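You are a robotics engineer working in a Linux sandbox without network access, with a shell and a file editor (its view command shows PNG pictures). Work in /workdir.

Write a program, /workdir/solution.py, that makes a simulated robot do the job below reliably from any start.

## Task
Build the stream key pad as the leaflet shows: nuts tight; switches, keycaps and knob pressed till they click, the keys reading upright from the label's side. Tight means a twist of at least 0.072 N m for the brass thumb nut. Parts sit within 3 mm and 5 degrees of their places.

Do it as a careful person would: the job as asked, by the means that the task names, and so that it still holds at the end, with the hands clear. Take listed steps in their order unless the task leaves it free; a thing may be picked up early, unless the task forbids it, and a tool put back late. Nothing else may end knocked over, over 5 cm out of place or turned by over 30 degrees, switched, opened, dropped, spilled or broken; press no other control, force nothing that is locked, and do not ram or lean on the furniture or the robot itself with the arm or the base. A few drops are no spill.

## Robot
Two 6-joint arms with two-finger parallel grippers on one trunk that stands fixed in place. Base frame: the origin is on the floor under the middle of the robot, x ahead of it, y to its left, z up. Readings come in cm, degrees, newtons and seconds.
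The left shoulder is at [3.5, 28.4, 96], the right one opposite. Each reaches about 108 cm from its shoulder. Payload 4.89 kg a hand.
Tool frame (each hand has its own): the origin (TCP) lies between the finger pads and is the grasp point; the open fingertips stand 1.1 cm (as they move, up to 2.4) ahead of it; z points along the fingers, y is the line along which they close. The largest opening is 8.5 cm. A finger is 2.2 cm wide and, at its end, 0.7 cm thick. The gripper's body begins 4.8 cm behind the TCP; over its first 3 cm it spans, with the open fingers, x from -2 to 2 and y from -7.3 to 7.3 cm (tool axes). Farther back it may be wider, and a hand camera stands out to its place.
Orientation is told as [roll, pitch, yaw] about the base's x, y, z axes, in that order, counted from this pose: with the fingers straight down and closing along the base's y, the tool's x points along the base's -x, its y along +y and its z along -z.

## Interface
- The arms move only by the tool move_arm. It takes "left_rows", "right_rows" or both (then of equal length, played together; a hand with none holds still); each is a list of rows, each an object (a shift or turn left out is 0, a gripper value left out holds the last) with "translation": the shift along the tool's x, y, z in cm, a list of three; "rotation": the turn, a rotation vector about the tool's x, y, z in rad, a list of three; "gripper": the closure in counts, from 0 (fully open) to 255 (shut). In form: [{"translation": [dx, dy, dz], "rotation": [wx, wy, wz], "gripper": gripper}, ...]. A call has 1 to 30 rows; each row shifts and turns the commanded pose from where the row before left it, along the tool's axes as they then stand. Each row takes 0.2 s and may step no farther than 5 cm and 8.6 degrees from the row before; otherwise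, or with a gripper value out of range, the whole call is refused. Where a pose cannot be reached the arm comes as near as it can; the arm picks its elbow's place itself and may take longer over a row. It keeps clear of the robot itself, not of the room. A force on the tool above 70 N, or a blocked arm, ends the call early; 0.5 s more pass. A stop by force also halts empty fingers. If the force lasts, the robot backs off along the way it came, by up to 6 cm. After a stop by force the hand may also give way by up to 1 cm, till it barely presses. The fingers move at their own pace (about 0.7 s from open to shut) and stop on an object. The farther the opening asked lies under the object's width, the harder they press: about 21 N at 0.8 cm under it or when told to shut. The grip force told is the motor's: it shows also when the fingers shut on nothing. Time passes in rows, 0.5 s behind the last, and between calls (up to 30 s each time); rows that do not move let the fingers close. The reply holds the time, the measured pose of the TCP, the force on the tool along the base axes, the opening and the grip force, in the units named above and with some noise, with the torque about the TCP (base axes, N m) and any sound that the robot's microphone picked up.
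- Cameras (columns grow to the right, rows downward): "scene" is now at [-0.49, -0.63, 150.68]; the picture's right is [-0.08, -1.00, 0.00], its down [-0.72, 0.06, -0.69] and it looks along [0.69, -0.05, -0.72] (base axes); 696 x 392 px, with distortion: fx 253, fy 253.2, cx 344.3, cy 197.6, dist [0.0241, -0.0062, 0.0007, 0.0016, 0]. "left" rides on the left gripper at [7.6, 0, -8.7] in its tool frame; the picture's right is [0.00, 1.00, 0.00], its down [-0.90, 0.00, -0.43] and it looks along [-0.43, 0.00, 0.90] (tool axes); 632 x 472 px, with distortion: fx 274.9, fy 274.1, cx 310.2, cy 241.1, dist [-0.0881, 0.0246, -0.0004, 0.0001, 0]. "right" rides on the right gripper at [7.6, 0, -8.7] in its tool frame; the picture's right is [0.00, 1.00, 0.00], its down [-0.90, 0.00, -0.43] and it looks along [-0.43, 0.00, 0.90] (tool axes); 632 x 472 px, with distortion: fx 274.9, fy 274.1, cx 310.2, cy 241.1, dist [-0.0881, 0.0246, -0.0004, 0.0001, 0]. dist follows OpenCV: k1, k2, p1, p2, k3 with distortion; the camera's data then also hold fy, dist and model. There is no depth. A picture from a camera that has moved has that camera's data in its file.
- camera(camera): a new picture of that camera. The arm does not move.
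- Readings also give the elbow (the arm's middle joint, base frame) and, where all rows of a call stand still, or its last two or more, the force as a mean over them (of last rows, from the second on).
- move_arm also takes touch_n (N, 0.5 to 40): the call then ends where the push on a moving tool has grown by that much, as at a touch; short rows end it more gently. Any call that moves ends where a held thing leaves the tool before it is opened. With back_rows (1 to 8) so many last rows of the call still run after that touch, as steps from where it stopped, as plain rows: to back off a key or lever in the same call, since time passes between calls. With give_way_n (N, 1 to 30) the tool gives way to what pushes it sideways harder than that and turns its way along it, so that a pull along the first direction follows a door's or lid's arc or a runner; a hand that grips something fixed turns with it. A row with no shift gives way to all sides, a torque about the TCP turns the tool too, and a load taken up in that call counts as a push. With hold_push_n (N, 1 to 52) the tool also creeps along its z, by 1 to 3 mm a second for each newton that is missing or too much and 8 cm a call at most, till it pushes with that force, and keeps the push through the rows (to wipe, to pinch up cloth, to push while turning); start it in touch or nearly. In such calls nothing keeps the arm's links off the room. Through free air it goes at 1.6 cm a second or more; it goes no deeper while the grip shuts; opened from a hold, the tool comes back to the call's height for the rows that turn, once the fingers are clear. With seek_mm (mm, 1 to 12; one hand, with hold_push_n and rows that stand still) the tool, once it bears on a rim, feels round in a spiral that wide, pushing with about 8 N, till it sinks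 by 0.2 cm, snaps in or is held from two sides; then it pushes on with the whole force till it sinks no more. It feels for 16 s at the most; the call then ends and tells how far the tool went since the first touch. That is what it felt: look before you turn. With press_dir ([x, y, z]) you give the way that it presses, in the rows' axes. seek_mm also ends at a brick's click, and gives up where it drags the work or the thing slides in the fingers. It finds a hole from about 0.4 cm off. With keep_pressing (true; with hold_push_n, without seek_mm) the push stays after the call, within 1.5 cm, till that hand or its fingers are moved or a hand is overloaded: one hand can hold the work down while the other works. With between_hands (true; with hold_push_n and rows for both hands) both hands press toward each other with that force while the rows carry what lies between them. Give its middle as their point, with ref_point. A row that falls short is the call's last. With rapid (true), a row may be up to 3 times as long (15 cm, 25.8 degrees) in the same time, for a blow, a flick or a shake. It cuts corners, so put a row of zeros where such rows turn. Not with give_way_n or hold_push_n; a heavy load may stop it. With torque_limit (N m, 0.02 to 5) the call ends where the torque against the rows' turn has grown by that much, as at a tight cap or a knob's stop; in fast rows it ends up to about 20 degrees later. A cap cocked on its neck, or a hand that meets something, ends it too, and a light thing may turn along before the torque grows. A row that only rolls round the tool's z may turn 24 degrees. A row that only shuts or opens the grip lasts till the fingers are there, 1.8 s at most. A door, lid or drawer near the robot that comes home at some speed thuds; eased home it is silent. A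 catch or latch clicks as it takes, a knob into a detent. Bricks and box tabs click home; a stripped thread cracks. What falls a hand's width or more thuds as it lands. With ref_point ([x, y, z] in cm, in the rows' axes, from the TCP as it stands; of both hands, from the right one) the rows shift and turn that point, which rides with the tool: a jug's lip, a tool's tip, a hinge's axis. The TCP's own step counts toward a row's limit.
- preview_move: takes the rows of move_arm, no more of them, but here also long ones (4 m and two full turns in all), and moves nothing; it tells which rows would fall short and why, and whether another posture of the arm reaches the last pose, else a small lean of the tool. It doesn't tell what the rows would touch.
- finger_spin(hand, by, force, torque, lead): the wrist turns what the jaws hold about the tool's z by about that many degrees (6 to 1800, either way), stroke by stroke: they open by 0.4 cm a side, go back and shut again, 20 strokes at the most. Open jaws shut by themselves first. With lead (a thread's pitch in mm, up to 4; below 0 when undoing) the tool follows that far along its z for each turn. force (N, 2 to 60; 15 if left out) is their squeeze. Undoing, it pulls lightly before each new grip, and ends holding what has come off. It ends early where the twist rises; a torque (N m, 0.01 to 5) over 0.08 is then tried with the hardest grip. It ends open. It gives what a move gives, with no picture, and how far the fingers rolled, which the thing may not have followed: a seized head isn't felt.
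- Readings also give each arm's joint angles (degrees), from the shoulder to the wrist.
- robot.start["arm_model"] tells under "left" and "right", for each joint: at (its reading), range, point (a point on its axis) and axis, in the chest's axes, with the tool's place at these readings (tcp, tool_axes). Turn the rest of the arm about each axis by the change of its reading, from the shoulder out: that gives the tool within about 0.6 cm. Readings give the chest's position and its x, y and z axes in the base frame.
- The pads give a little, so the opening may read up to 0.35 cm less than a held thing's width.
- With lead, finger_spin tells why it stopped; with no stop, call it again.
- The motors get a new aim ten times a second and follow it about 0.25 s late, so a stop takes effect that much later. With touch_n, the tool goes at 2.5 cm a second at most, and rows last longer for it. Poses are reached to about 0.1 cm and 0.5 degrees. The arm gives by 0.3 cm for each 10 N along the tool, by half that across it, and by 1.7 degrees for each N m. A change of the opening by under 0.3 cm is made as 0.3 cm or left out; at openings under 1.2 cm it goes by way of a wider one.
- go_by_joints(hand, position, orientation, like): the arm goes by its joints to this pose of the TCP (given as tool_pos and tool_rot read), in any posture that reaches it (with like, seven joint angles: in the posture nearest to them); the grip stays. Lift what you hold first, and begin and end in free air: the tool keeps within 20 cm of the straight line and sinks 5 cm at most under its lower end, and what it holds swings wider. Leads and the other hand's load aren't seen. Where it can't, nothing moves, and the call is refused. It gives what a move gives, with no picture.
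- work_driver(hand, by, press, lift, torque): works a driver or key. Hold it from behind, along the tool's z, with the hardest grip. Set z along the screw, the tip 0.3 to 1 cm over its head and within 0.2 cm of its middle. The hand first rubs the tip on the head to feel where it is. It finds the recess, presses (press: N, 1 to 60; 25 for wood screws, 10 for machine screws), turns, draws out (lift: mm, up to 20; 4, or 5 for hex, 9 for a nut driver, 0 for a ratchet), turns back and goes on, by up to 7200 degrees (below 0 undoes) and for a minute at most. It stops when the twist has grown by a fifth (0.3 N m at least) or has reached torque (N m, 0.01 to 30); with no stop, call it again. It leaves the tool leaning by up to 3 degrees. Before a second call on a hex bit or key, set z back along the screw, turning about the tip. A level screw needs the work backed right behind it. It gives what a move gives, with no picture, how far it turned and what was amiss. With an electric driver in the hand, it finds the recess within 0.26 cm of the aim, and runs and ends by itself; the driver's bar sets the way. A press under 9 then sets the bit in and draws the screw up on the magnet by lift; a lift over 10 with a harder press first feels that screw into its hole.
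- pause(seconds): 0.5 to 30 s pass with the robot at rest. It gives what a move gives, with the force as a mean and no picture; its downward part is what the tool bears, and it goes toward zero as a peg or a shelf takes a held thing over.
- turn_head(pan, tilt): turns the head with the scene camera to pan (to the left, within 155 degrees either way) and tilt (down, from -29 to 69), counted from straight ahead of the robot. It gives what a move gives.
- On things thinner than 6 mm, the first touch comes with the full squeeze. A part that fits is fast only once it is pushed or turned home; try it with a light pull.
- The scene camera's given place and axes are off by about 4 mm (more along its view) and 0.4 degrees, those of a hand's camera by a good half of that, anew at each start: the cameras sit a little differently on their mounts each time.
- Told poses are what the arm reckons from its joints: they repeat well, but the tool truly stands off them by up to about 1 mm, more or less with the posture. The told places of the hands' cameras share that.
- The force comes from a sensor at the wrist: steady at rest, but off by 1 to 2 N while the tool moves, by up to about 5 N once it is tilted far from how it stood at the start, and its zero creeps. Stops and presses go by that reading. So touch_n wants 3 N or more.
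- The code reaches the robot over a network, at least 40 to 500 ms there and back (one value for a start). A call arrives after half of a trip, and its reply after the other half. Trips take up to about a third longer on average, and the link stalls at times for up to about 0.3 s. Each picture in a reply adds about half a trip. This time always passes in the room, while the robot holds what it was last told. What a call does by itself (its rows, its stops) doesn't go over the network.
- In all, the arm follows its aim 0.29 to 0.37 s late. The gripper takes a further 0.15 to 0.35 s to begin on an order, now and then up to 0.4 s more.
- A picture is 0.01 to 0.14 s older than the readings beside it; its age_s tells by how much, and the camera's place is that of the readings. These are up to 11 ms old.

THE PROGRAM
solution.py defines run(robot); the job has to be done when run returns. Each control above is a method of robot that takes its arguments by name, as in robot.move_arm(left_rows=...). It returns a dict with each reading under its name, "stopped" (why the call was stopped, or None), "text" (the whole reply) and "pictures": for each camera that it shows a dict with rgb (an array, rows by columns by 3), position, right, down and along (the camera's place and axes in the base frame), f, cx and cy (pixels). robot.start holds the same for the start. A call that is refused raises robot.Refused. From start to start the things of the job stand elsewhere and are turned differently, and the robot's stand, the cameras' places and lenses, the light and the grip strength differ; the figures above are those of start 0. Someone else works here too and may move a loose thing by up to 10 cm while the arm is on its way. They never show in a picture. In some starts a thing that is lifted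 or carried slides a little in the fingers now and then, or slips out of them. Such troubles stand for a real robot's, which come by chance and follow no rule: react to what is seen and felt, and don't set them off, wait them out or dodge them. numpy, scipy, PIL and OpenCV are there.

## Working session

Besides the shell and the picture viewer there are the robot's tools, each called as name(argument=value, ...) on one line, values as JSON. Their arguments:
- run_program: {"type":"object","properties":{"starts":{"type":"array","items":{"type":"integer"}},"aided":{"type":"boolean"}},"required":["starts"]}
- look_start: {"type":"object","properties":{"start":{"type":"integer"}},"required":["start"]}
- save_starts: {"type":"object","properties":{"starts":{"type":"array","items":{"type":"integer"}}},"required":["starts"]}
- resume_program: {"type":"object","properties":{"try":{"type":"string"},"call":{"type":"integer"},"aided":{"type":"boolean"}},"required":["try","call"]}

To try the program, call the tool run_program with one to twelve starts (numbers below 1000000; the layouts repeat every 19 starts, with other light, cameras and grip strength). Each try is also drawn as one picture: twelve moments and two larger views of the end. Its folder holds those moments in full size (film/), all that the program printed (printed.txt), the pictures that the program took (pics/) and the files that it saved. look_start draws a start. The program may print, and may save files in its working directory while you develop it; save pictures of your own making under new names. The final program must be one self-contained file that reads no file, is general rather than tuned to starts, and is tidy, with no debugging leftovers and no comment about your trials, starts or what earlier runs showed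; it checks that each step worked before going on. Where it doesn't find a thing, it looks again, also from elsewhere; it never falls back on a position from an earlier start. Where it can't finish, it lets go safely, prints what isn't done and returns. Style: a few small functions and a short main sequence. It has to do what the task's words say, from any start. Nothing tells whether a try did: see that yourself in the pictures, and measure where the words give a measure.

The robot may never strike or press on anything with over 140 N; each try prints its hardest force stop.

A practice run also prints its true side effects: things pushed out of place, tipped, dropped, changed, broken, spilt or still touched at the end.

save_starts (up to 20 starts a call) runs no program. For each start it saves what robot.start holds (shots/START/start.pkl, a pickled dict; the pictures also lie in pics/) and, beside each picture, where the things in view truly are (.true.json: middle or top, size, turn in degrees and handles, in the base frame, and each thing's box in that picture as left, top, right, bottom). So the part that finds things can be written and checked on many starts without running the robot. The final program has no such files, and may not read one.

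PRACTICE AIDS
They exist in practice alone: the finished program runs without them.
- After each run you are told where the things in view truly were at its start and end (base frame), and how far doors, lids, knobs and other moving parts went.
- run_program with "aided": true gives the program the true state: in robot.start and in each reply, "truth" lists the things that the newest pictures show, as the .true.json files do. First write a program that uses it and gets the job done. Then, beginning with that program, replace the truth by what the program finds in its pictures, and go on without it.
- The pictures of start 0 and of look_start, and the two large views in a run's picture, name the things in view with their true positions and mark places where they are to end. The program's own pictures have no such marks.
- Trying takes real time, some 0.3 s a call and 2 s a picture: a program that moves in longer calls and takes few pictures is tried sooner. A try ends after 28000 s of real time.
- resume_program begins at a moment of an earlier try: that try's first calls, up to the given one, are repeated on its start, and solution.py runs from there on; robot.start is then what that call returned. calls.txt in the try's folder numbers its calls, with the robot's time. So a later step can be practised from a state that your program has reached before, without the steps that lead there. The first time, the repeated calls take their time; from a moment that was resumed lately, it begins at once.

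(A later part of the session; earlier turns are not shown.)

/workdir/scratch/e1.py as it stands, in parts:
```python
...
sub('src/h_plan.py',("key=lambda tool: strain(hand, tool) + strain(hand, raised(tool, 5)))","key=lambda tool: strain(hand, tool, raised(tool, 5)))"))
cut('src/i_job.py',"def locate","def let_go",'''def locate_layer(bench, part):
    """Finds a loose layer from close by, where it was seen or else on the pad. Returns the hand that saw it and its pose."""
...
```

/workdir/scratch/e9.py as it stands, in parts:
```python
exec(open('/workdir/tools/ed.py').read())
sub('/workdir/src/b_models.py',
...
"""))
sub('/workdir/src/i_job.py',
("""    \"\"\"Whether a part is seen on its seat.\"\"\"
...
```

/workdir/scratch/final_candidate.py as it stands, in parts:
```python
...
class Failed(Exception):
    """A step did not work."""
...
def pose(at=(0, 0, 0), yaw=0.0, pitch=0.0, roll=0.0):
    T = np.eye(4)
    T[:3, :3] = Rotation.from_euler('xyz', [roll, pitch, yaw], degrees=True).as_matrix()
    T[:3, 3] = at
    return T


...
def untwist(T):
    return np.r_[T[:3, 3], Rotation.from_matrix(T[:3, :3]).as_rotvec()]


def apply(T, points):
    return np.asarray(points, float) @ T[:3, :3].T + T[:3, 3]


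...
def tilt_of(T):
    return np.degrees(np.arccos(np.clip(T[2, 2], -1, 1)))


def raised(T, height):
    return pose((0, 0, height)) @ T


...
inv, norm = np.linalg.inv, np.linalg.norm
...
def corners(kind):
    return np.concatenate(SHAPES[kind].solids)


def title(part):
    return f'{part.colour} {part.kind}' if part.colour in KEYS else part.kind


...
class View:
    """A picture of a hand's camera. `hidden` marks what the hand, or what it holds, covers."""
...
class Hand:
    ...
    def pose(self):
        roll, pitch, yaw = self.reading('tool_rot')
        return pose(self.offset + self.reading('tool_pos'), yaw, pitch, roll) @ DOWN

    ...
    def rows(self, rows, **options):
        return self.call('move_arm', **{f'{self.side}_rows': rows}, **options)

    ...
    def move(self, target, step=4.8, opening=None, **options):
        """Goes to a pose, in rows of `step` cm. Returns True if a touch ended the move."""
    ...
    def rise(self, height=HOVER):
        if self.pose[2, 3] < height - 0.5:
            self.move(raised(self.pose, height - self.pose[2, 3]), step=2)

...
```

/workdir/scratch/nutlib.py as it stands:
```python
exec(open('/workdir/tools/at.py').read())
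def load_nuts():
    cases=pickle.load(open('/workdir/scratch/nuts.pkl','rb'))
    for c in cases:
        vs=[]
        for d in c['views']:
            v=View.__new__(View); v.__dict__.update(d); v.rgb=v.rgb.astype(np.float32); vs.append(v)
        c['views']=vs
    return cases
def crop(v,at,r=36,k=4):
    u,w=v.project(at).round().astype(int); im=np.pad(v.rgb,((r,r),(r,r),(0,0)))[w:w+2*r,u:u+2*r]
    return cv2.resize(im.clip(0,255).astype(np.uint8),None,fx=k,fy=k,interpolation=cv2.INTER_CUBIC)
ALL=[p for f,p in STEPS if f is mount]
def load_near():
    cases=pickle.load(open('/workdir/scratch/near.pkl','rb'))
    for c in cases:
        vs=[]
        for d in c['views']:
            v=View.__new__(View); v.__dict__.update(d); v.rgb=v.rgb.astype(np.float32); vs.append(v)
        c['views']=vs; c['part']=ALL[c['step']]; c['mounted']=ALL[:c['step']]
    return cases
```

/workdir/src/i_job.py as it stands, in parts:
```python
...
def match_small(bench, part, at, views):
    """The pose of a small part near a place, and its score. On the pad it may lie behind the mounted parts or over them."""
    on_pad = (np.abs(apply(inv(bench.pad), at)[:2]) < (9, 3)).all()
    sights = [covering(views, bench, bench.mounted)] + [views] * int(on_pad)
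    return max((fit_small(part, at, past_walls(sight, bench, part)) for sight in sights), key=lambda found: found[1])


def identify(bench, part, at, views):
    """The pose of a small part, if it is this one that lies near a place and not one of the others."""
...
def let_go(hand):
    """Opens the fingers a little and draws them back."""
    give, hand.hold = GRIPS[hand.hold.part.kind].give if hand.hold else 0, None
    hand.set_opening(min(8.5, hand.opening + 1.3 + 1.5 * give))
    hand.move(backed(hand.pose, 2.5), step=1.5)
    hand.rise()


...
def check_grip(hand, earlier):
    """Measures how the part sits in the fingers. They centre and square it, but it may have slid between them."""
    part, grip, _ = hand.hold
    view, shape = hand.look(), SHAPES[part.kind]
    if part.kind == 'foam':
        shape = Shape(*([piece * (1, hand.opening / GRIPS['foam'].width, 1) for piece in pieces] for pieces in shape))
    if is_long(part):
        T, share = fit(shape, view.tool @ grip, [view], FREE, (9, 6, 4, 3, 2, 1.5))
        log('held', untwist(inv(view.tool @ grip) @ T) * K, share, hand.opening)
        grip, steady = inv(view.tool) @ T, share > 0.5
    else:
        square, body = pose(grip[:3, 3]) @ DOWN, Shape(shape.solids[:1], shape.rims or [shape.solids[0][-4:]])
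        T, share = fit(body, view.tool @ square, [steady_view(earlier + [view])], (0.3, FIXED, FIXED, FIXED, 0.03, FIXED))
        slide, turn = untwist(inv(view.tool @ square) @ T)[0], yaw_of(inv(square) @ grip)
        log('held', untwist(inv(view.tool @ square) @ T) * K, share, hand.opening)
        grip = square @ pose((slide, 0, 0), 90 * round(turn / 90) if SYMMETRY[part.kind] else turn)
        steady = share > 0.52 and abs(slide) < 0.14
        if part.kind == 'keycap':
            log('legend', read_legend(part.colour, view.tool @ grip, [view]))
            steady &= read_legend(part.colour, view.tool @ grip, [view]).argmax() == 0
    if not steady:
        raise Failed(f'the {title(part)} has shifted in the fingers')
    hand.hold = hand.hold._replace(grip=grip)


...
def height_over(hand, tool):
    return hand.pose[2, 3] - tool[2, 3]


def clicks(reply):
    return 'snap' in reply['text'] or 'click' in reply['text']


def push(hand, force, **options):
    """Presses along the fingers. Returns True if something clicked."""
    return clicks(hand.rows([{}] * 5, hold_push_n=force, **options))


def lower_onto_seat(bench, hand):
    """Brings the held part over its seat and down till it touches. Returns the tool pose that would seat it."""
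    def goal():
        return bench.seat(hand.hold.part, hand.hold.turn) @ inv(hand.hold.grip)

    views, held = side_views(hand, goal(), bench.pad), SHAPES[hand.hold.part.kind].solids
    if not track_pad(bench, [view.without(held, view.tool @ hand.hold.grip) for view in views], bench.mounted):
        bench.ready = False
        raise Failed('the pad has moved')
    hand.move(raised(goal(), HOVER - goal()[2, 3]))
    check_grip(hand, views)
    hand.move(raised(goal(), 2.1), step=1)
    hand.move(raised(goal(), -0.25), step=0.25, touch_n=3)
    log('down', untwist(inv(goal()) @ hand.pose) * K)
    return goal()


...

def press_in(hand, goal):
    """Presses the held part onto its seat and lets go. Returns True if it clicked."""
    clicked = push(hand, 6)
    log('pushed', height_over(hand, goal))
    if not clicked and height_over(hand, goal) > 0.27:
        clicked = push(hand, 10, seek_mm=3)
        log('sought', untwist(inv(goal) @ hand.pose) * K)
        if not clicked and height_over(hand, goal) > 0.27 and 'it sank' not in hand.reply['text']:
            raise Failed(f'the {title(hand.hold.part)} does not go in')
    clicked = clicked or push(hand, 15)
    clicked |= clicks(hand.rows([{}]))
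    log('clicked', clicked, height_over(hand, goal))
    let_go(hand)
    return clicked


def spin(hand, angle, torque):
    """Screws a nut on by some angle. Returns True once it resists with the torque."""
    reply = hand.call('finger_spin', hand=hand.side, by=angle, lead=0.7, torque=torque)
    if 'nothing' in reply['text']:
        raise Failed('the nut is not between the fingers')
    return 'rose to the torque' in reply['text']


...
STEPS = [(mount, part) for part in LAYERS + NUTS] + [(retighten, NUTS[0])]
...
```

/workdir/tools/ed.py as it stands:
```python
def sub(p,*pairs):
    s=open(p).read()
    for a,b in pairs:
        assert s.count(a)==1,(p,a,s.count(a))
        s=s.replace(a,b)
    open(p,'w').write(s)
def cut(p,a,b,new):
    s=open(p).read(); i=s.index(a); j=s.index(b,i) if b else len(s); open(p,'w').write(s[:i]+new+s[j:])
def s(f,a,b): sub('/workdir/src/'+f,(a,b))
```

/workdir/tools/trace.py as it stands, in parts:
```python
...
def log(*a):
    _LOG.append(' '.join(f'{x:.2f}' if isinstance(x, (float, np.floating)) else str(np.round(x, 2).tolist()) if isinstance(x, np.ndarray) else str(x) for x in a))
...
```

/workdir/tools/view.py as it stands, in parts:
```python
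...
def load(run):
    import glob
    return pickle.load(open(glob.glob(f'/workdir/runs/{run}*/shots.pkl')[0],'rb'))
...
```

```bash
cd /workdir; python3 - <<'E'
import glob,re
for f in sorted(glob.glob('runs/02[146]_*/log.txt')):
    L=open(f).read().split('\n'); cur=None; out=[]
    for i,l in enumerate(L):
        m=re.search(r'grasp (\w+ ?\w*) (left|right)',l)
        if m: cur=m.group(1)
        if re.search(r'\bsought\b',l) and cur and ('switch' in cur or 'keycap' in cur or 'knob' in cur):
            ctx=[x for x in L[max(0,i-30):i+12] if re.search(r'\b(down|pushed|sought|clicked|held|TROUBLE)\b',x)]
            print(f[5:17],cur); 
            for x in ctx[-6:]: print('     ',x[:170])
E
```

```text
021_start116 red keycap
      held [0.02, -0.0, -0.0, 0.0, 1.43, -0.0] 0.92 1.73
      down [-0.02, 0.02, -0.33, -0.0, 0.2, 0.22]
      pushed 0.31
        #398 1142.4 r {'hold_push_n': 10,'seek_mm': 3} [68.24,-1.41,78.59] [0.4,-1.0,59.0] F[1.7,1.3,1.2] Tz0.02 w1.66 20.4 the right tool went since the first touch: [-0.03,-0
      sought [0.19, -0.09, -0.34, -0.4, -1.0, -0.38]
      clicked True 0.20
021_start120 blue keycap
      held [-0.07, -0.0, -0.0, 0.0, 0.07, -0.0] 0.95 1.73
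      down [-0.01, 0.01, -0.31, -0.1, 0.1, 0.09]
      pushed 0.29
        #486 1160.2 r {'hold_push_n': 10,'seek_mm': 3} [71.82,0.83,78.4] [-0.4,0.9,32.4] F[-1.1,-2.5,-0.2] Tz0.0 w1.73 36.8 the right tool went since the first touch: [-0.02,0.
      sought [-0.01, 0.03, -0.21, 0.4, 0.9, 0.18]
      clicked True 0.21
021_start121 red keycap
      held [-0.03, 0.0, 0.0, -0.0, -0.27, 0.0] 0.95 1.71
      down [-0.04, -0.01, -0.29, -0.1, 0.1, 0.08]
      pushed 0.27
        #368 992.8 r {'hold_push_n': 10,'seek_mm': 3} [67.84,-4.31,78.5] [-0.3,0.8,14.2] F[-1.7,-1.4,-0.8] Tz0.0 w1.68 16.8 the right tool went since the first touch: [0.02,0.0
      sought [-0.08, 0.05, -0.17, 0.3, 0.8, 0.08]
      clicked True 0.17
021_start121 knob
      held [-0.02, 0.0, -0.0, -0.0, -0.38, 0.0] 0.79 2.19
      down [0.01, 0.04, -0.66, -0.1, -0.1, 0.23]
      pushed 0.63
        #481 1190.2 l {'hold_push_n': 10,'seek_mm': 3} [76.28,-2.05,78.27] [-0.1,-0.4,14.9] F[-0.9,0.1,3.1] Tz0.01 w2.19 16.1 the left tool went since the first touch: [-0.01,0
      sought [-0.01, 0.02, -0.11, 0.1, -0.4, 0.23]
      clicked False -0.06
021_start122 red keycap
      held [0.02, 0.0, -0.0, 0.0, -1.67, 0.0] 0.93 1.71
      down [0.01, -0.04, -0.86, 0.2, -0.1, 0.1]
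      pushed 0.83
      sought [-0.13, -0.06, -0.64, -0.1, 0.1, -1.2]
      TROUBLE Failed('the red keycap does not go in')
021_start122 red keycap
      held [0.05, 0.0, -0.0, 0.0, -1.33, -0.0] 0.93 1.75
      down [-0.02, 0.0, -0.69, 0.3, -0.2, 0.11]
      pushed 0.63
      sought [-0.04, -0.15, -0.54, 0.6, 0.11, 1.01]
      TROUBLE Failed('the red keycap does not go in')
021_start122 red keycap
      held [0.06, -0.0, -0.0, -0.0, -1.57, 0.0] 0.93 1.71
      down [0.01, -0.05, -0.77, -0.2, -0.0, 0.22]
      pushed 0.67
      sought [-0.07, 0.1, -0.64, 0.5, -0.0, -1.08]
      TROUBLE Failed('the red keycap does not go in')
021_start122 red keycap
      held [0.09, -0.0, -0.0, -0.0, -1.71, 0.0] 0.95 1.75
      down [0.0, -0.01, -0.66, 0.1, -0.0, -0.34]
      pushed 0.58
      sought [-0.06, -0.06, -0.51, 0.1, 0.1, -0.74]
      TROUBLE Failed('the red keycap does not go in')
021_start122 red keycap
      held [0.05, 0.0, -0.0, 0.0, -0.04, -0.0] 0.98 1.75
      down [-0.0, 0.01, -0.6, 0.1, 0.1, -0.14]
      pushed 0.53
      sought [-0.36, 0.06, -0.59, -0.1, 0.2, -0.14]
      TROUBLE Failed('the red keycap does not go in')
021_start122 red keycap
      held [-0.02, 0.0, 0.0, 0.0, 0.07, -0.0] 0.99 1.67
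      down [-0.03, 0.04, -0.85, 0.2, -0.0, -0.14]
      pushed 0.81
      sought [0.13, -0.02, -0.84, -0.2, 0.2, -0.34]
      TROUBLE Failed('the red keycap does not go in')
021_start122 red keycap
      held [0.1, 0.0, -0.0, 0.0, -0.08, -0.0] 0.99 1.75
      down [-0.04, 0.0, -0.72, -0.3, 0.1, 0.13]
      pushed 0.68
      sought [0.08, -0.59, -0.61, -0.3, -0.2, -0.37]
      TROUBLE Failed('the red keycap does not go in')
021_start122 red keycap
      held [0.04, -0.0, 0.0, 0.0, -0.32, -0.0] 0.98 1.71
      down [-0.01, 0.02, -0.72, -0.1, -0.2, -0.02]
      pushed 0.69
      sought [0.13, -0.02, -0.51, -0.1, -0.5, -1.02]
      TROUBLE Failed('the red keycap does not go in')
021_start122 red keycap
      held [0.06, -0.0, 0.0, 0.0, -0.44, -0.0] 0.96 1.75
      down [-0.02, -0.03, -0.57, -0.2, 0.1, 0.29]
      pushed 0.52
      sought [-0.09, -0.04, -0.49, -0.1, 0.1, 0.19]
      TROUBLE Failed('the red keycap does not go in')
021_start122 red keycap
      held [0.09, -0.0, -0.0, -0.0, -1.55, 0.0] 0.93 1.75
      down [0.02, 0.05, -0.7, -0.2, 0.2, 0.0]
      pushed 0.63
      sought [-0.07, -0.02, -0.59, 0.3, 0.0, 0.8]
      TROUBLE Failed('the red keycap does not go in')
021_start122 red keycap
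      held [0.08, 0.0, 0.0, 0.0, 0.07, -0.0] 0.99 1.75
      down [0.01, -0.03, -0.62, 0.1, 0.2, 0.12]
      pushed 0.58
      sought [-0.03, 0.07, -0.46, -0.2, 0.4, -0.78]
      TROUBLE Failed('the red keycap does not go in')
021_start122 red keycap
      held [0.01, -0.0, -0.0, 0.0, 0.23, -0.0] 0.99 1.71
      down [0.01, -0.04, -0.71, -0.1, -0.1, -0.19]
      pushed 0.63
      sought [0.06, -0.01, -0.58, -0.2, -0.2, 0.31]
      TROUBLE Failed('the red keycap does not go in')
021_start123 yellow switch
      held [-0.04, -0.0, -0.0, 0.0, 1.9, -0.0] 0.97 1.45
      down [-0.03, -0.03, -0.36, -0.1, -0.0, 0.2]
      pushed 0.33
        #352 964.1 r {'hold_push_n': 10,'seek_mm': 3} [75.45,-2.1,77.62] [-0.2,0.0,90.8] F[0.8,0.1,1.9] Tz0.01 w1.45 26.2 the right tool went since the first touch: [-0.07,-0.0
      sought [0.05, 0.05, -0.01, 0.2, 0.0, 0.2]
      clicked True 0.01
021_start123 knob
      held [0.01, -0.0, -0.0, 0.0, 0.03, 0.0] 0.92 2.12
      down [-0.02, -0.02, -0.54, 0.1, 0.0, 0.25]
      pushed 0.51
        #471 1174.4 r {'hold_push_n': 10,'seek_mm': 3} [75.46,1.63,78.25] [-0.2,-0.2,91.0] F[0.1,-0.2,3.4] Tz0.03 w2.12 30.7 the right tool went since the first touch: [-0.01,-
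      sought [-0.03, -0.03, -0.06, 0.2, -0.2, 0.15]
      clicked False -0.05
021_start124 blue keycap
      held [0.02, 0.0, -0.0, -0.0, 0.69, 0.0] 0.97 1.73
      down [0.0, -0.03, -0.28, 0.1, 0.3, 0.34]
      pushed 0.27
        #710 1542.0 l {'hold_push_n': 10,'seek_mm': 3} [77.15,-6.07,78.5] [-1.1,-0.3,44.4] F[3.6,1.2,0.9] Tz-0.01 w1.73 19.5 the left tool went since the first touch: [-0.24,0.
      sought [0.13, 0.19, -0.28, 1.1, -0.3, 0.34]
      clicked True 0.14
024_start129 yellow switch
      held [-0.04, -0.0, -0.0, 0.0, 2.52, -0.0] 0.85 1.44
      down [-0.02, -0.04, -0.44, 0.3, -0.2, -0.27]
      pushed 0.42
        #645 1410.8 l {'hold_push_n': 10,'seek_mm': 3} [73.31,4.2,77.85] [0.0,-0.3,-30.4] F[0.7,-0.2,1.1] Tz0.0 w1.44 25.9 the left tool went since the first touch: [-0.42,-0.1
      sought [0.3, -0.33, -0.08, 0.0, -0.3, 0.03]
      clicked True -0.03
024_start131 red switch
      held [0.02, -0.0, -0.0, 0.0, 1.48, -0.0] 0.89 1.48
      down [0.05, 0.04, -0.35, 0.2, 0.2, 0.02]
      pushed 0.36
        #745 1748.6 l {'hold_push_n': 10,'seek_mm': 3} [81.55,4.56,77.63] [0.2,-0.2,-57.0] F[-0.4,-0.4,1.4] Tz0.01 w1.48 29.3 the left tool went since the first touch: [-0.12,0
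      sought [0.11, -0.02, 0.02, -0.2, -0.2, 0.02]
      clicked True -0.02
026_start134 yellow keycap
      held [-0.04, -0.0, -0.0, -0.0, -0.41, 0.0] 0.84 1.68
      down [-0.01, 0.02, -0.39, -0.0, 0.4, 0.08]
      pushed 0.31
        #588 1316.9 l {'hold_push_n': 10,'seek_mm': 3} [74.69,3.57,78.61] [-0.2,0.7,-60.0] F[-1.4,-0.3,1.2] Tz-0.01 w1.68 27.9 the left tool went since the first touch: [0.01,0
      sought [-0.01, 0.02, -0.23, 0.2, 0.7, 0.08]
      clicked True 0.23
026_start134 knob
      held [-0.03, -0.0, -0.0, 0.0, -0.29, -0.0] 0.85 2.16
      down [0.04, 0.01, -0.61, 0.0, 0.0, -0.2]
      pushed 0.56
        #637 1404.1 r {'hold_push_n': 10,'seek_mm': 3} [76.45,0.22,78.32] [0.1,0.0,-61.1] F[0.2,0.2,3.4] Tz-0.04 w2.16 32.5 the right tool went since the first touch: [-0.05,-0
      sought [0.04, -0.04, -0.09, -0.1, 0.0, -0.2]
      clicked False 0.03
026_start136 red keycap
      held [-0.03, -0.0, -0.0, 0.0, 1.83, -0.0] 0.98 1.66
      down [-0.02, -0.03, -0.29, 0.0, -0.1, 0.1]
      pushed 0.27
        #457 1190.1 r {'hold_push_n': 10,'seek_mm': 3} [78.03,-1.82,78.62] [0.4,0.7,60.0] F[-0.6,-0.5,2.1] Tz-0.01 w1.66 24.9 the right tool went since the first touch: [0.07,0
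      sought [-0.12, -0.07, -0.18, -0.4, 0.7, 0.1]
      clicked True 0.19
026_start137 knob
      held [0.04, 0.0, 0.0, -0.0, 0.05, -0.0] 0.90 2.20
      down [-0.05, -0.0, -0.55, -0.1, 0.1, -0.03]
      pushed 0.46
        #625 1321.7 r {'hold_push_n': 10,'seek_mm': 3} [78.59,-3.8,78.2] [-0.4,-0.3,45.1] F[-0.8,0.2,1.9] Tz0.02 w2.2 26.2 the right tool went since the first touch: [-0.11,-0.
      sought [0.07, 0.04, -0.01, 0.4, -0.3, -0.03]
      clicked False -0.13
026_start139 blue keycap
      held [-0.05, 0.0, -0.0, 0.0, -1.29, -0.0] 0.99 1.69
      down [0.03, 0.01, -0.3, 0.1, -0.2, 0.09]
      pushed 0.28
        #361 933.6 r {'hold_push_n': 10,'seek_mm': 3} [71.84,0.55,78.67] [0.1,-1.0,32.9] F[0.2,0.2,1.2] Tz-0.02 w1.69 21.6 the right tool went since the first touch: [-0.14,-0.
      sought [0.25, -0.12, -0.3, -0.1, -1.0, 0.08]
      clicked True 0.18
026_start142 blue switch
      held [-0.03, -0.0, -0.0, -0.0, 2.3, -0.0] 0.84 1.43
      down [0.04, 0.02, -0.49, 0.2, 0.1, -0.04]
      pushed 0.46
        #280 894.9 r {'hold_push_n': 10,'seek_mm': 3} [75.19,-4.54,77.88] [-0.7,-1.4,89.3] F[1.2,-1.5,2.7] Tz-0.03 w1.43 29.5 the right tool went since the first touch: [-0.3,-
      sought [0.31, 0.29, -0.22, 0.69, -1.4, -0.53]
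      clicked True 0.10
026_start142 knob
      held [0.08, 0.0, -0.0, -0.0, -1.01, -0.0] 0.80 2.11
      down [-0.07, -0.04, -0.66, -0.2, 0.0, -0.03]
      pushed 0.64
        #431 1182.5 r {'hold_push_n': 10,'seek_mm': 3} [75.5,1.81,78.24] [-0.2,-0.2,88.9] F[1.5,-1.0,2.5] Tz0.01 w2.11 37.1 the right tool went since the first touch: [-0.07,-0
      sought [0.0, 0.01, -0.06, 0.2, -0.2, -0.03]
      clicked False -0.04
026_start143 knob
      held [0.01, 0.0, -0.0, -0.0, -0.11, -0.0] 0.91 2.16
      down [-0.04, 0.0, -0.64, -0.2, -0.0, 0.18]
      pushed 0.59
        #517 1361.2 r {'hold_push_n': 10,'seek_mm': 3} [72.6,-10.56,78.26] [-0.1,-0.6,43.3] F[0.8,-0.8,2.2] Tz0.01 w2.16 17.5 the right tool went since the first touch: [-0.03,
      sought [0.03, -0.01, -0.08, 0.1, -0.6, 0.18]
      clicked False -0.01
```

```bash
cd /workdir; cat > scratch/t87.py <<'E'
exec(open('/workdir/scratch/nutlib.py').read())
import types
def dummy(pad,mounted):
    b=types.SimpleNamespace(pad=pad,mounted=mounted)
    b.seat=lambda part,turn=0: pad@pose(part.seat,turn)
    return b
C=pickle.load(open('/workdir/scratch/near2.pkl','rb'))
for i,c in enumerate(C):
    vs=[]
    for d in c['views']:
        v=View.__new__(View); v.__dict__.update(d); v.rgb=v.rgb.astype(np.float32); vs.append(v)
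    part=STEPS[c['step']][1]; mounted=[p for f,p in STEPS[:c['step']] if f is mount]
    b=dummy(c['pad'],mounted); tr=c['truth']; t=time.time()
    T=identify(b,part,c['at'],vs)
    q=match_small(b,part,c['at'],vs)[1]
    print(i,c['run'][-3:],title(part),'dist %.1f'%norm(c['at'][:2]-tr['centre'][:2]),'q %.2f'%q, None if T is None else 'tilt %.0f/%d err %.2f'%(tilt_of(T),tr['tilt'],norm(apply(T,(0,0,0.47*corners(part.kind)[:,2].max()))-tr['centre'])),'%.1fs'%(time.time()-t),flush=True)
E
grep -n "def seat" -A4 src/g_bench.py; timeout 500 python3 scratch/t87.py
```

```text
44:    def seat(self, part, turn=0):
45-        return self.pad @ pose(part.seat, turn)
46-
47-    def assembly(self):
48-        return {part: self.seat(part) for part in [BASE] + self.mounted}Traceback (most recent call last):
  File "/workdir/scratch/t87.py", line 16, in <module>
    print(i,c['run'][-3:],title(part),'dist %.1f'%norm(c['at'][:2]-tr['centre'][:2]),'q %.2f'%q, None if T is None else 'tilt %.0f/%d err %.2f'%(tilt_of(T),tr['tilt'],norm(apply(T,(0,0,0.47*corners(part.kind)[:,2].max()))-tr['centre'])),'%.1fs'%(time.time()-t),flush=True)
                                                                   ~~^^^^^^^^^^
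TypeError: 'NoneType' object is not subscriptable
```

```bash
cd /workdir; grep -n "grasp blue keycap" -A32 runs/026_start144/log.txt | cut -c1-260 | head -60; sed -i "s/tr=c\['truth'\]; t=/tr=c['truth'] or dict(centre=np.zeros(3),tilt=0); t=/" scratch/t87.py; timeout 500 python3 scratch/t87.py
```

```text
683:grasp blue keycap right [74.06, -32.91, 72.58] y20.8 t0.0 cost 1.37 open 3.12 turn 0 [-0.0, 0.0, 2.55, -0.0, -0.0, -0.0]
684-  #532 1229.3 r  [74.16,-32.8,80.19] [-0.1,-0.1,20.8] F[-0.9,-0.5,-0.3] Tz-0.01 w3.16 0.1 
685-  #533 1230.7 r  [74.22,-32.8,77.03] [-0.1,-0.1,20.7] F[-0.9,0.2,0.0] Tz0.0 w3.16 0.1 
686-  #534 1232.6 r {'touch_n': 4} [74.18,-32.79,75.06] [-0.1,-0.1,20.7] F[-0.4,0.0,-0.4] Tz0.0 w3.16 0.0 
687-  #535 1234.2 r  [74.24,-32.8,75.11] [-0.1,-0.1,20.7] F[-0.3,0.8,1.5] Tz-0.02 w1.76 31.6 
688-  #536 1235.2 r  [74.23,-32.8,75.11] [-0.1,-0.1,20.7] F[-0.3,0.7,1.7] Tz-0.01 w1.76 32.0 
689-  #537 1236.7 r  [74.18,-32.81,80.17] [0.0,0.2,20.7] F[-0.6,0.6,-0.5] Tz0.0 w1.76 31.2 
690-  #538 1241.5 r  [82.35,-9.85,80.12] [-0.3,0.1,-122.2] F[-0.5,-0.2,-0.7] Tz-0.01 w1.76 31.7 
691-  #539 shot 166
692-  #540 1243.3 r  [73.89,-4.59,80.19] [-0.3,-0.3,-122.2] F[-0.3,0.5,-0.2] Tz0.02 w1.76 31.4 
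693-  #541 shot 167
694-track [-0.2, 0.05, 0.03, 0.0, 0.0, -0.09] 0.72 z 72.73
695-  #542 1246.9 r  [78.32,-7.13,80.17] [0.1,-0.1,-122.2] F[-0.5,0.8,-0.7] Tz0.01 w1.76 31.1 
696-  #543 shot 168
697-held [0.12, 0.0, -0.0, 0.0, -1.38, -0.0] 0.98 1.76
698-legend [0.8399999737739563, 0.20999999344348907, 0.6200000047683716, 0.20000000298023224]
699-  #544 1248.3 r  [78.42,-6.94,80.48] [0.1,-0.2,-122.2] F[-0.5,0.1,-0.4] Tz0.0 w1.76 31.8 
700-  #545 1251.0 r {'touch_n': 3} [78.48,-6.91,78.59] [0.1,-0.2,-122.2] F[-0.5,0.3,0.8] Tz0.02 w1.76 31.3 stopped in row 11 (right hand): touch
701-down [0.08, -0.0, -0.22, -0.1, -0.2, 0.05]
702-  #546 1252.8 r {'hold_push_n': 6} [78.52,-6.89,78.57] [0.1,-0.1,-122.2] F[-1.0,0.0,5.3] Tz0.02 w1.76 31.5 
703-pushed 0.20
704-  #547 1254.6 r {'hold_push_n': 15} [78.56,-6.89,78.54] [0.3,0.1,-122.2] F[-1.6,0.5,15.9] Tz0.02 w1.76 31.3 
705-  #548 1255.5 r  [78.57,-6.89,78.54] [0.3,0.1,-122.2] F[-1.4,0.4,15.6] Tz0.01 w1.76 31.7 
706-clicked False 0.17
707-  #549 1257.3 r  [78.58,-6.89,78.5] [0.3,0.1,-122.2] F[-0.6,0.2,-0.1] Tz0.01 w3.08 0.1 
708-  #550 1258.7 r  [78.47,-6.87,80.18] [-0.1,-0.1,-122.2] F[-0.9,0.3,-0.8] Tz0.01 w3.08 0.1 
709-  #551 1259.8 r  [78.56,-6.9,80.99] [0.4,0.2,-122.2] F[-0.6,0.9,0.0] Tz0.0 w3.08 0.0 
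710-  #552 1265.6 r  [82.65,-9.8,80.31] [-0.4,0.2,57.8] F[-1.3,0.5,-0.7] Tz0.0 w3.08 0.0 
711-  #553 shot 169
712-  #554 1267.4 r  [74.12,-4.45,80.33] [-0.1,-0.3,57.8] F[-0.4,-0.3,-0.1] Tz0.0 w3.08 0.1 
713-  #555 shot 170
714-track [0.09, -0.06, 0.09, -0.0, -0.0, 0.24] 0.70 z 72.79
715-sits blue keycap [-0.01, -0.17, 0.22, 0.0, 0.0, -1.74] 0.54 0.31 1
--
778:grasp blue keycap right [79.22, -6.48, 76.96] y-113.8 t115.3 cost 33.07 open 3.12 turn None [-0.4, 2.53, -0.02, -82.08, 75.24, 72.73]
779-  #602 1341.8 r  [77.45,-5.55,83.06] [0.3,-15.1,-23.8] F[-1.1,0.0,-1.6] Tz-0.01 w3.16 0.0 
780-  #603 1343.0 r  [77.91,-5.81,81.09] [-0.3,-15.1,-23.6] F[-0.7,0.5,-1.3] Tz-0.01 w3.16 0.0 
781-  #604 1344.9 r {'touch_n': 4} [78.4,-6.0,79.21] [0.2,-15.0,-23.7] F[-1.6,0.1,-1.4] Tz0.01 w3.16 0.0 
782-  #605 1346.3 r  [78.3,-6.21,79.31] [-0.2,-14.9,-23.6] F[-6.8,-5.0,1.3] Tz0.03 w0.88 3.6 
783-  #606 1347.3 r  [78.3,-6.21,79.31] [-0.2,-14.9,-23.6] F[-6.6,-4.9,1.0] Tz0.03 w0.88 3.7 
784-TROUBLE Failed('the fingers missed the blue keycap')
785-  #607 1349.2 r  [64.79,-11.57,95.72] [0.4,-0.3,-0.3] F[-0.1,0.6,-0.7] Tz-0.03 w8.53 0.2 
786-  #608 shot 193
787-  #609 1351.4 r  [84.82,-5.67,95.8] [0.0,-15.0,0.1] F[-2.0,0.4,-1.3] Tz-0.01 w8.53 0.0 
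788-  #610 shot 194
789-  #611 1353.2 r  [86.77,-19.75,95.84] [0.1,-15.1,0.1] F[-1.2,0.5,-1.3] Tz-0.02 w8.53 0.1 
790-  #612 shot 195
791-  #613 1355.1 r  [84.74,-35.68,95.92] [0.1,-15.1,-0.4] F[-1.4,0.6,-1.0] Tz-0.01 w8.53 0.0 
792-  #614 shot 196
793-  #615 1357.3 r  [64.77,-33.74,95.92] [0.0,-0.1,0.1] F[-0.7,0.1,-0.6] Tz0.0 w8.53 0.1 
794-  #616 shot 197
795-  #617 1359.2 r  [48.13,-41.79,95.95] [0.0,0.0,0.1] F[-0.8,0.4,-0.5] Tz-0.01 w8.53 0.1 
796-  #618 1361.8 l  [64.67,8.1,96.03] [0.0,0.1,-0.1] F[0.9,0.3,0.5] Tz0.04 w8.48 0.1 
797-  #619 shot 198
798-  #620 1363.9 l  [84.66,2.2,96.02] [0.0,-14.9,0.1] F[1.0,0.6,0.3] Tz0.02 w8.48 0.1 
799-  #621 shot 199
800-  #622 1365.7 l  [86.62,16.19,96.02] [-0.1,-14.9,0.1] F[1.2,0.0,0.4] Tz0.03 w8.48 0.1 
801-  #623 shot 200
802-  #624 1367.7 l  [84.61,32.21,96.02] [-0.1,-15.1,0.1] F[1.3,0.2,0.3] Tz0.04 w8.48 0.1 
803-  #625 shot 201
0 140 nut dist 82.2 q 0.76 tilt 180/0 err 110.05 11.9s
1 144 blue keycap dist 78.9 q 0.69 tilt 154/0 err 109.47 18.3s
2 144 blue keycap dist 78.7 q 0.87 tilt 40/0 err 109.62 5.0s
3 144 blue keycap dist 78.8 q 0.86 tilt 39/0 err 109.63 5.0s
4 144 blue keycap dist 79.5 q 0.87 tilt 39/0 err 109.62 5.1s
5 144 blue keycap dist 79.4 q 0.86 tilt 40/0 err 109.62 4.9s
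```

```bash
cd /workdir; python3 - <<'E'
import glob,re,collections
import numpy as np
R=collections.defaultdict(list)
for f in sorted(glob.glob('runs/02[146]_*/log.txt')):
    L=open(f).read().split('\n'); cur=None
    for i,l in enumerate(L):
        m=re.search(r'grasp (\w+ ?\w*) (left|right)',l)
        if m: cur=m.group(1); held=None; pushed=None; sought=False
        m=re.search(r'held \[([-\d.]+)',l)
        if m: held=float(m.group(1))
        m=re.search(r'pushed ([-\d.]+)$',l)
        if m: pushed=float(m.group(1))
        if 'sought' in l: sought=True
        m=re.search(r'clicked (\w+) ([-\d.]+)',l)
        if m: R[cur.split()[-1]].append((f[5:17],held,pushed,sought,m.group(1),float(m.group(2))))
for k,v in R.items():
    print(k,len(v))
    for c in ('True','False'):
        w=[x for x in v if x[4]==c and not x[3]]
        if w: print('  ',c,len(w),'pushed',np.percentile([x[2] for x in w],[0,10,50,90,100]).round(2),'end',np.percentile([x[5] for x in w],[0,10,50,90,100]).round(2),'held',np.percentile([x[1] for x in w],[0,10,50,90,100]).round(2))
    if k!='knob': print('   unclicked',[x for x in v if x[4]=='False'])
E
```

```text
switch 76
   True 65 pushed [-0.11  0.01  0.09  0.14  0.22] end [-0.18 -0.09 -0.03  0.04  0.15] held [-0.13 -0.04  0.02  0.06  0.13]
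   False 7 pushed [0.01 0.03 0.07 0.17 0.25] end [0.01 0.02 0.05 0.14 0.23] held [-0.03 -0.02 -0.01  0.06  0.1 ]
   unclicked [('021_start119', -0.03, 0.12, False, 'False', 0.08), ('021_start122', -0.01, 0.04, False, 'False', 0.02), ('021_start124', -0.01, 0.1, False, 'False', 0.08), ('026_start134', 0.03, 0.01, False, 'False', 0.01), ('026_start138', -0.01, 0.07, False, 'False', 0.04), ('026_start141', 0.03, 0.07, False, 'False', 0.05), ('026_start144', 0.1, 0.25, False, 'False', 0.23)]
keycap 74
   True 66 pushed [0.   0.08 0.16 0.23 0.26] end [-0.05 -0.02  0.06  0.12  0.17] held [-0.11 -0.01  0.03  0.09  0.14]
   False 1 pushed [0.2 0.2 0.2 0.2 0.2] end [0.17 0.17 0.17 0.17 0.17] held [0.12 0.12 0.12 0.12 0.12]
   unclicked [('026_start144', 0.12, 0.2, False, 'False', 0.17)]
knob 23
   False 17 pushed [-0.1  -0.06  0.03  0.13  0.17] end [-0.14 -0.13 -0.04  0.03  0.06] held [ 0.   -0.    0.03  0.07  0.1 ]
```

```bash
cd /workdir; cat > scratch/e2.py <<'E'
exec(open('/workdir/tools/ed.py').read())
cut('/workdir/src/i_job.py','def press_in(hand, goal):','def spin(hand, angle, torque):','''def press_in(hand, goal):
    """Presses the held part onto its seat, if need be a little to each side of it, and lets go. Returns True if it clicked."""
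    for shift in (None, (0.15, 0), (-0.15, 0), (0, 0.15), (0, -0.15), (0, 0)):
        if shift:
            hand.rise(goal[2, 3] + 2.1)
            touch_down(hand, goal @ pose((*shift, 0)))
        clicked = push(hand, 6) or push(hand, 15)
        clicked |= clicks(hand.rows([{}]))
        entered = clicked or height_over(hand, goal) < 0.27
        log('clicked', clicked, height_over(hand, goal), shift)
        if clicked or entered and hand.hold.part.kind != 'keycap':  # a keycap sinks nearly as far beside the stem
            break
    if not entered:
        raise Failed(f'the {title(hand.hold.part)} does not go in')
    let_go(hand)
    return clicked


''')
s('i_job.py','''    hand.move(raised(goal(), 2.1), step=1)
    hand.move(raised(goal(), -0.25), step=0.25, touch_n=3)
    log('down', untwist(inv(goal()) @ hand.pose) * K)
    return goal()
''','''    touch_down(hand, goal())
    return goal()
''')
s('i_job.py','''def lower_onto_seat(bench, hand):''','''def touch_down(hand, tool):
    hand.move(raised(tool, 2.1), step=1)
    hand.move(raised(tool, -0.25), step=0.25, touch_n=3)
    log('down', untwist(inv(tool) @ hand.pose) * K)


def lower_onto_seat(bench, hand):''')
s('i_job.py','''        grip = square @ pose((slide, 0, 0), 90 * round''','''        grip = square @ pose((slide / 2, 0, 0), 90 * round''')
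E
python3 scratch/e2.py; grep -n "def press_in" -A20 src/i_job.py; grep -n "slide" src/i_job.py
python3 - <<'E'
import glob,re,collections
import numpy as np
# relation between the measured slide and hand/start: is it mostly a bias per start and hand?
for f in sorted(glob.glob('/workdir/runs/026_*/log.txt')):
    L=open(f).read().split('\n'); cur=None; out=[]
    for l in L:
        m=re.search(r'grasp (\w+ ?\w*) (left|right)',l)
        if m: cur=m.groups()
        m=re.search(r'held \[([-\d.]+)',l)
        if m and cur[0].split()[-1] in ('switch','keycap','knob','nut'): out.append(cur[0].split()[-1][:2]+cur[1][0].upper()+m.group(1))
    print(f[14:26],' '.join(out))
E
```

```text
317:def press_in(hand, goal):
318-    """Presses the held part onto its seat, if need be a little to each side of it, and lets go. Returns True if it clicked."""
319-    for shift in (None, (0.15, 0), (-0.15, 0), (0, 0.15), (0, -0.15), (0, 0)):
320-        if shift:
321-            hand.rise(goal[2, 3] + 2.1)
322-            touch_down(hand, goal @ pose((*shift, 0)))
323-        clicked = push(hand, 6) or push(hand, 15)
324-        clicked |= clicks(hand.rows([{}]))
325-        entered = clicked or height_over(hand, goal) < 0.27
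326-        log('clicked', clicked, height_over(hand, goal), shift)
327-        if clicked or entered and hand.hold.part.kind != 'keycap':  # a keycap sinks nearly as far beside the stem
328-            break
329-    if not entered:
330-        raise Failed(f'the {title(hand.hold.part)} does not go in')
331-    let_go(hand)
332-    return clicked
333-
334-
335-def spin(hand, angle, torque):
336-    """Screws a nut on by some angle. Returns True once it resists with the torque."""
337-    reply = hand.call('finger_spin', hand=hand.side, by=angle, lead=0.7, torque=torque)
121:    log('slide', title(part), sh(T), 'cost', push.cost, push.shift, sh(push.tool))
222:        slide, turn = untwist(inv(view.tool @ square) @ T)[0], yaw_of(inv(square) @ grip)
224:        grip = square @ pose((slide / 2, 0, 0), 90 * round(turn / 90) if SYMMETRY[part.kind] else turn)
225:        steady = share > 0.52 and abs(slide) < 0.14
026_start134 nuR0.07 nuR0.02 swR0.04 swL-0.05 swR0.03 keR0.01 keR0.01 keL-0.04 knR-0.03
026_start135 nuR0.07 nuR0.1 swL0.03 swR0.03 swR0.05 keR-0.01 keL0.02 keL-0.01 knR0.1
026_start136 nuR0.03 nuR0.03 swR0.01 swR0.01 swR0.06 keR-0.03 keL-0.01 keR0.05 knR-0.0
026_start137 nuR0.03 nuR0.04 swR0.03 swR0.02 swR0.03 keR0.05 keR0.06 keR0.02 keR0.09 knR0.04
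026_start138 nuR0.05 nuR0.08 swR0.04 swR-0.01 swR0.06 keR0.02 keR0.05 keR0.08 knR-0.0
026_start139 nuR0.04 nuR0.02 swR0.01 swR0.08 swR0.02 keR0.04 keR-0.05 keL0.04 knR0.02
026_start140 nuR-0.03 nuL-0.01 nuL0.05 swR-0.0 swL0.04 swL-0.01 keR-0.01 keL-0.0 keL0.02 knL0.01
026_start141 nuR0.03 nuR0.04 swR-0.01 swR0.03 swR0.04 keR0.07 keR0.04 keR0.03 knR0.06
026_start142 nuR-0.01 nuR-0.02 swL0.02 swR-0.03 swR0.01 keR0.01 keR0.07 keR0.03 knR0.08
026_start143 nuR0.03 nuL0.06 swR-0.03 swL0.04 swR0.03 keL-0.03 keL-0.0 keR0.07 knR0.01
026_start144 nuR0.05 nuR0.05 swR0.1 swR0.05 swR0.17 swR0.15 swR0.13 keR0.08 keR0.12
026_start145 nuR-0.06 nuR0.08 swR0.01 swR-0.02 swR-0.02 keR0.01 keR0.13 keR-0.01 knR0.05
```

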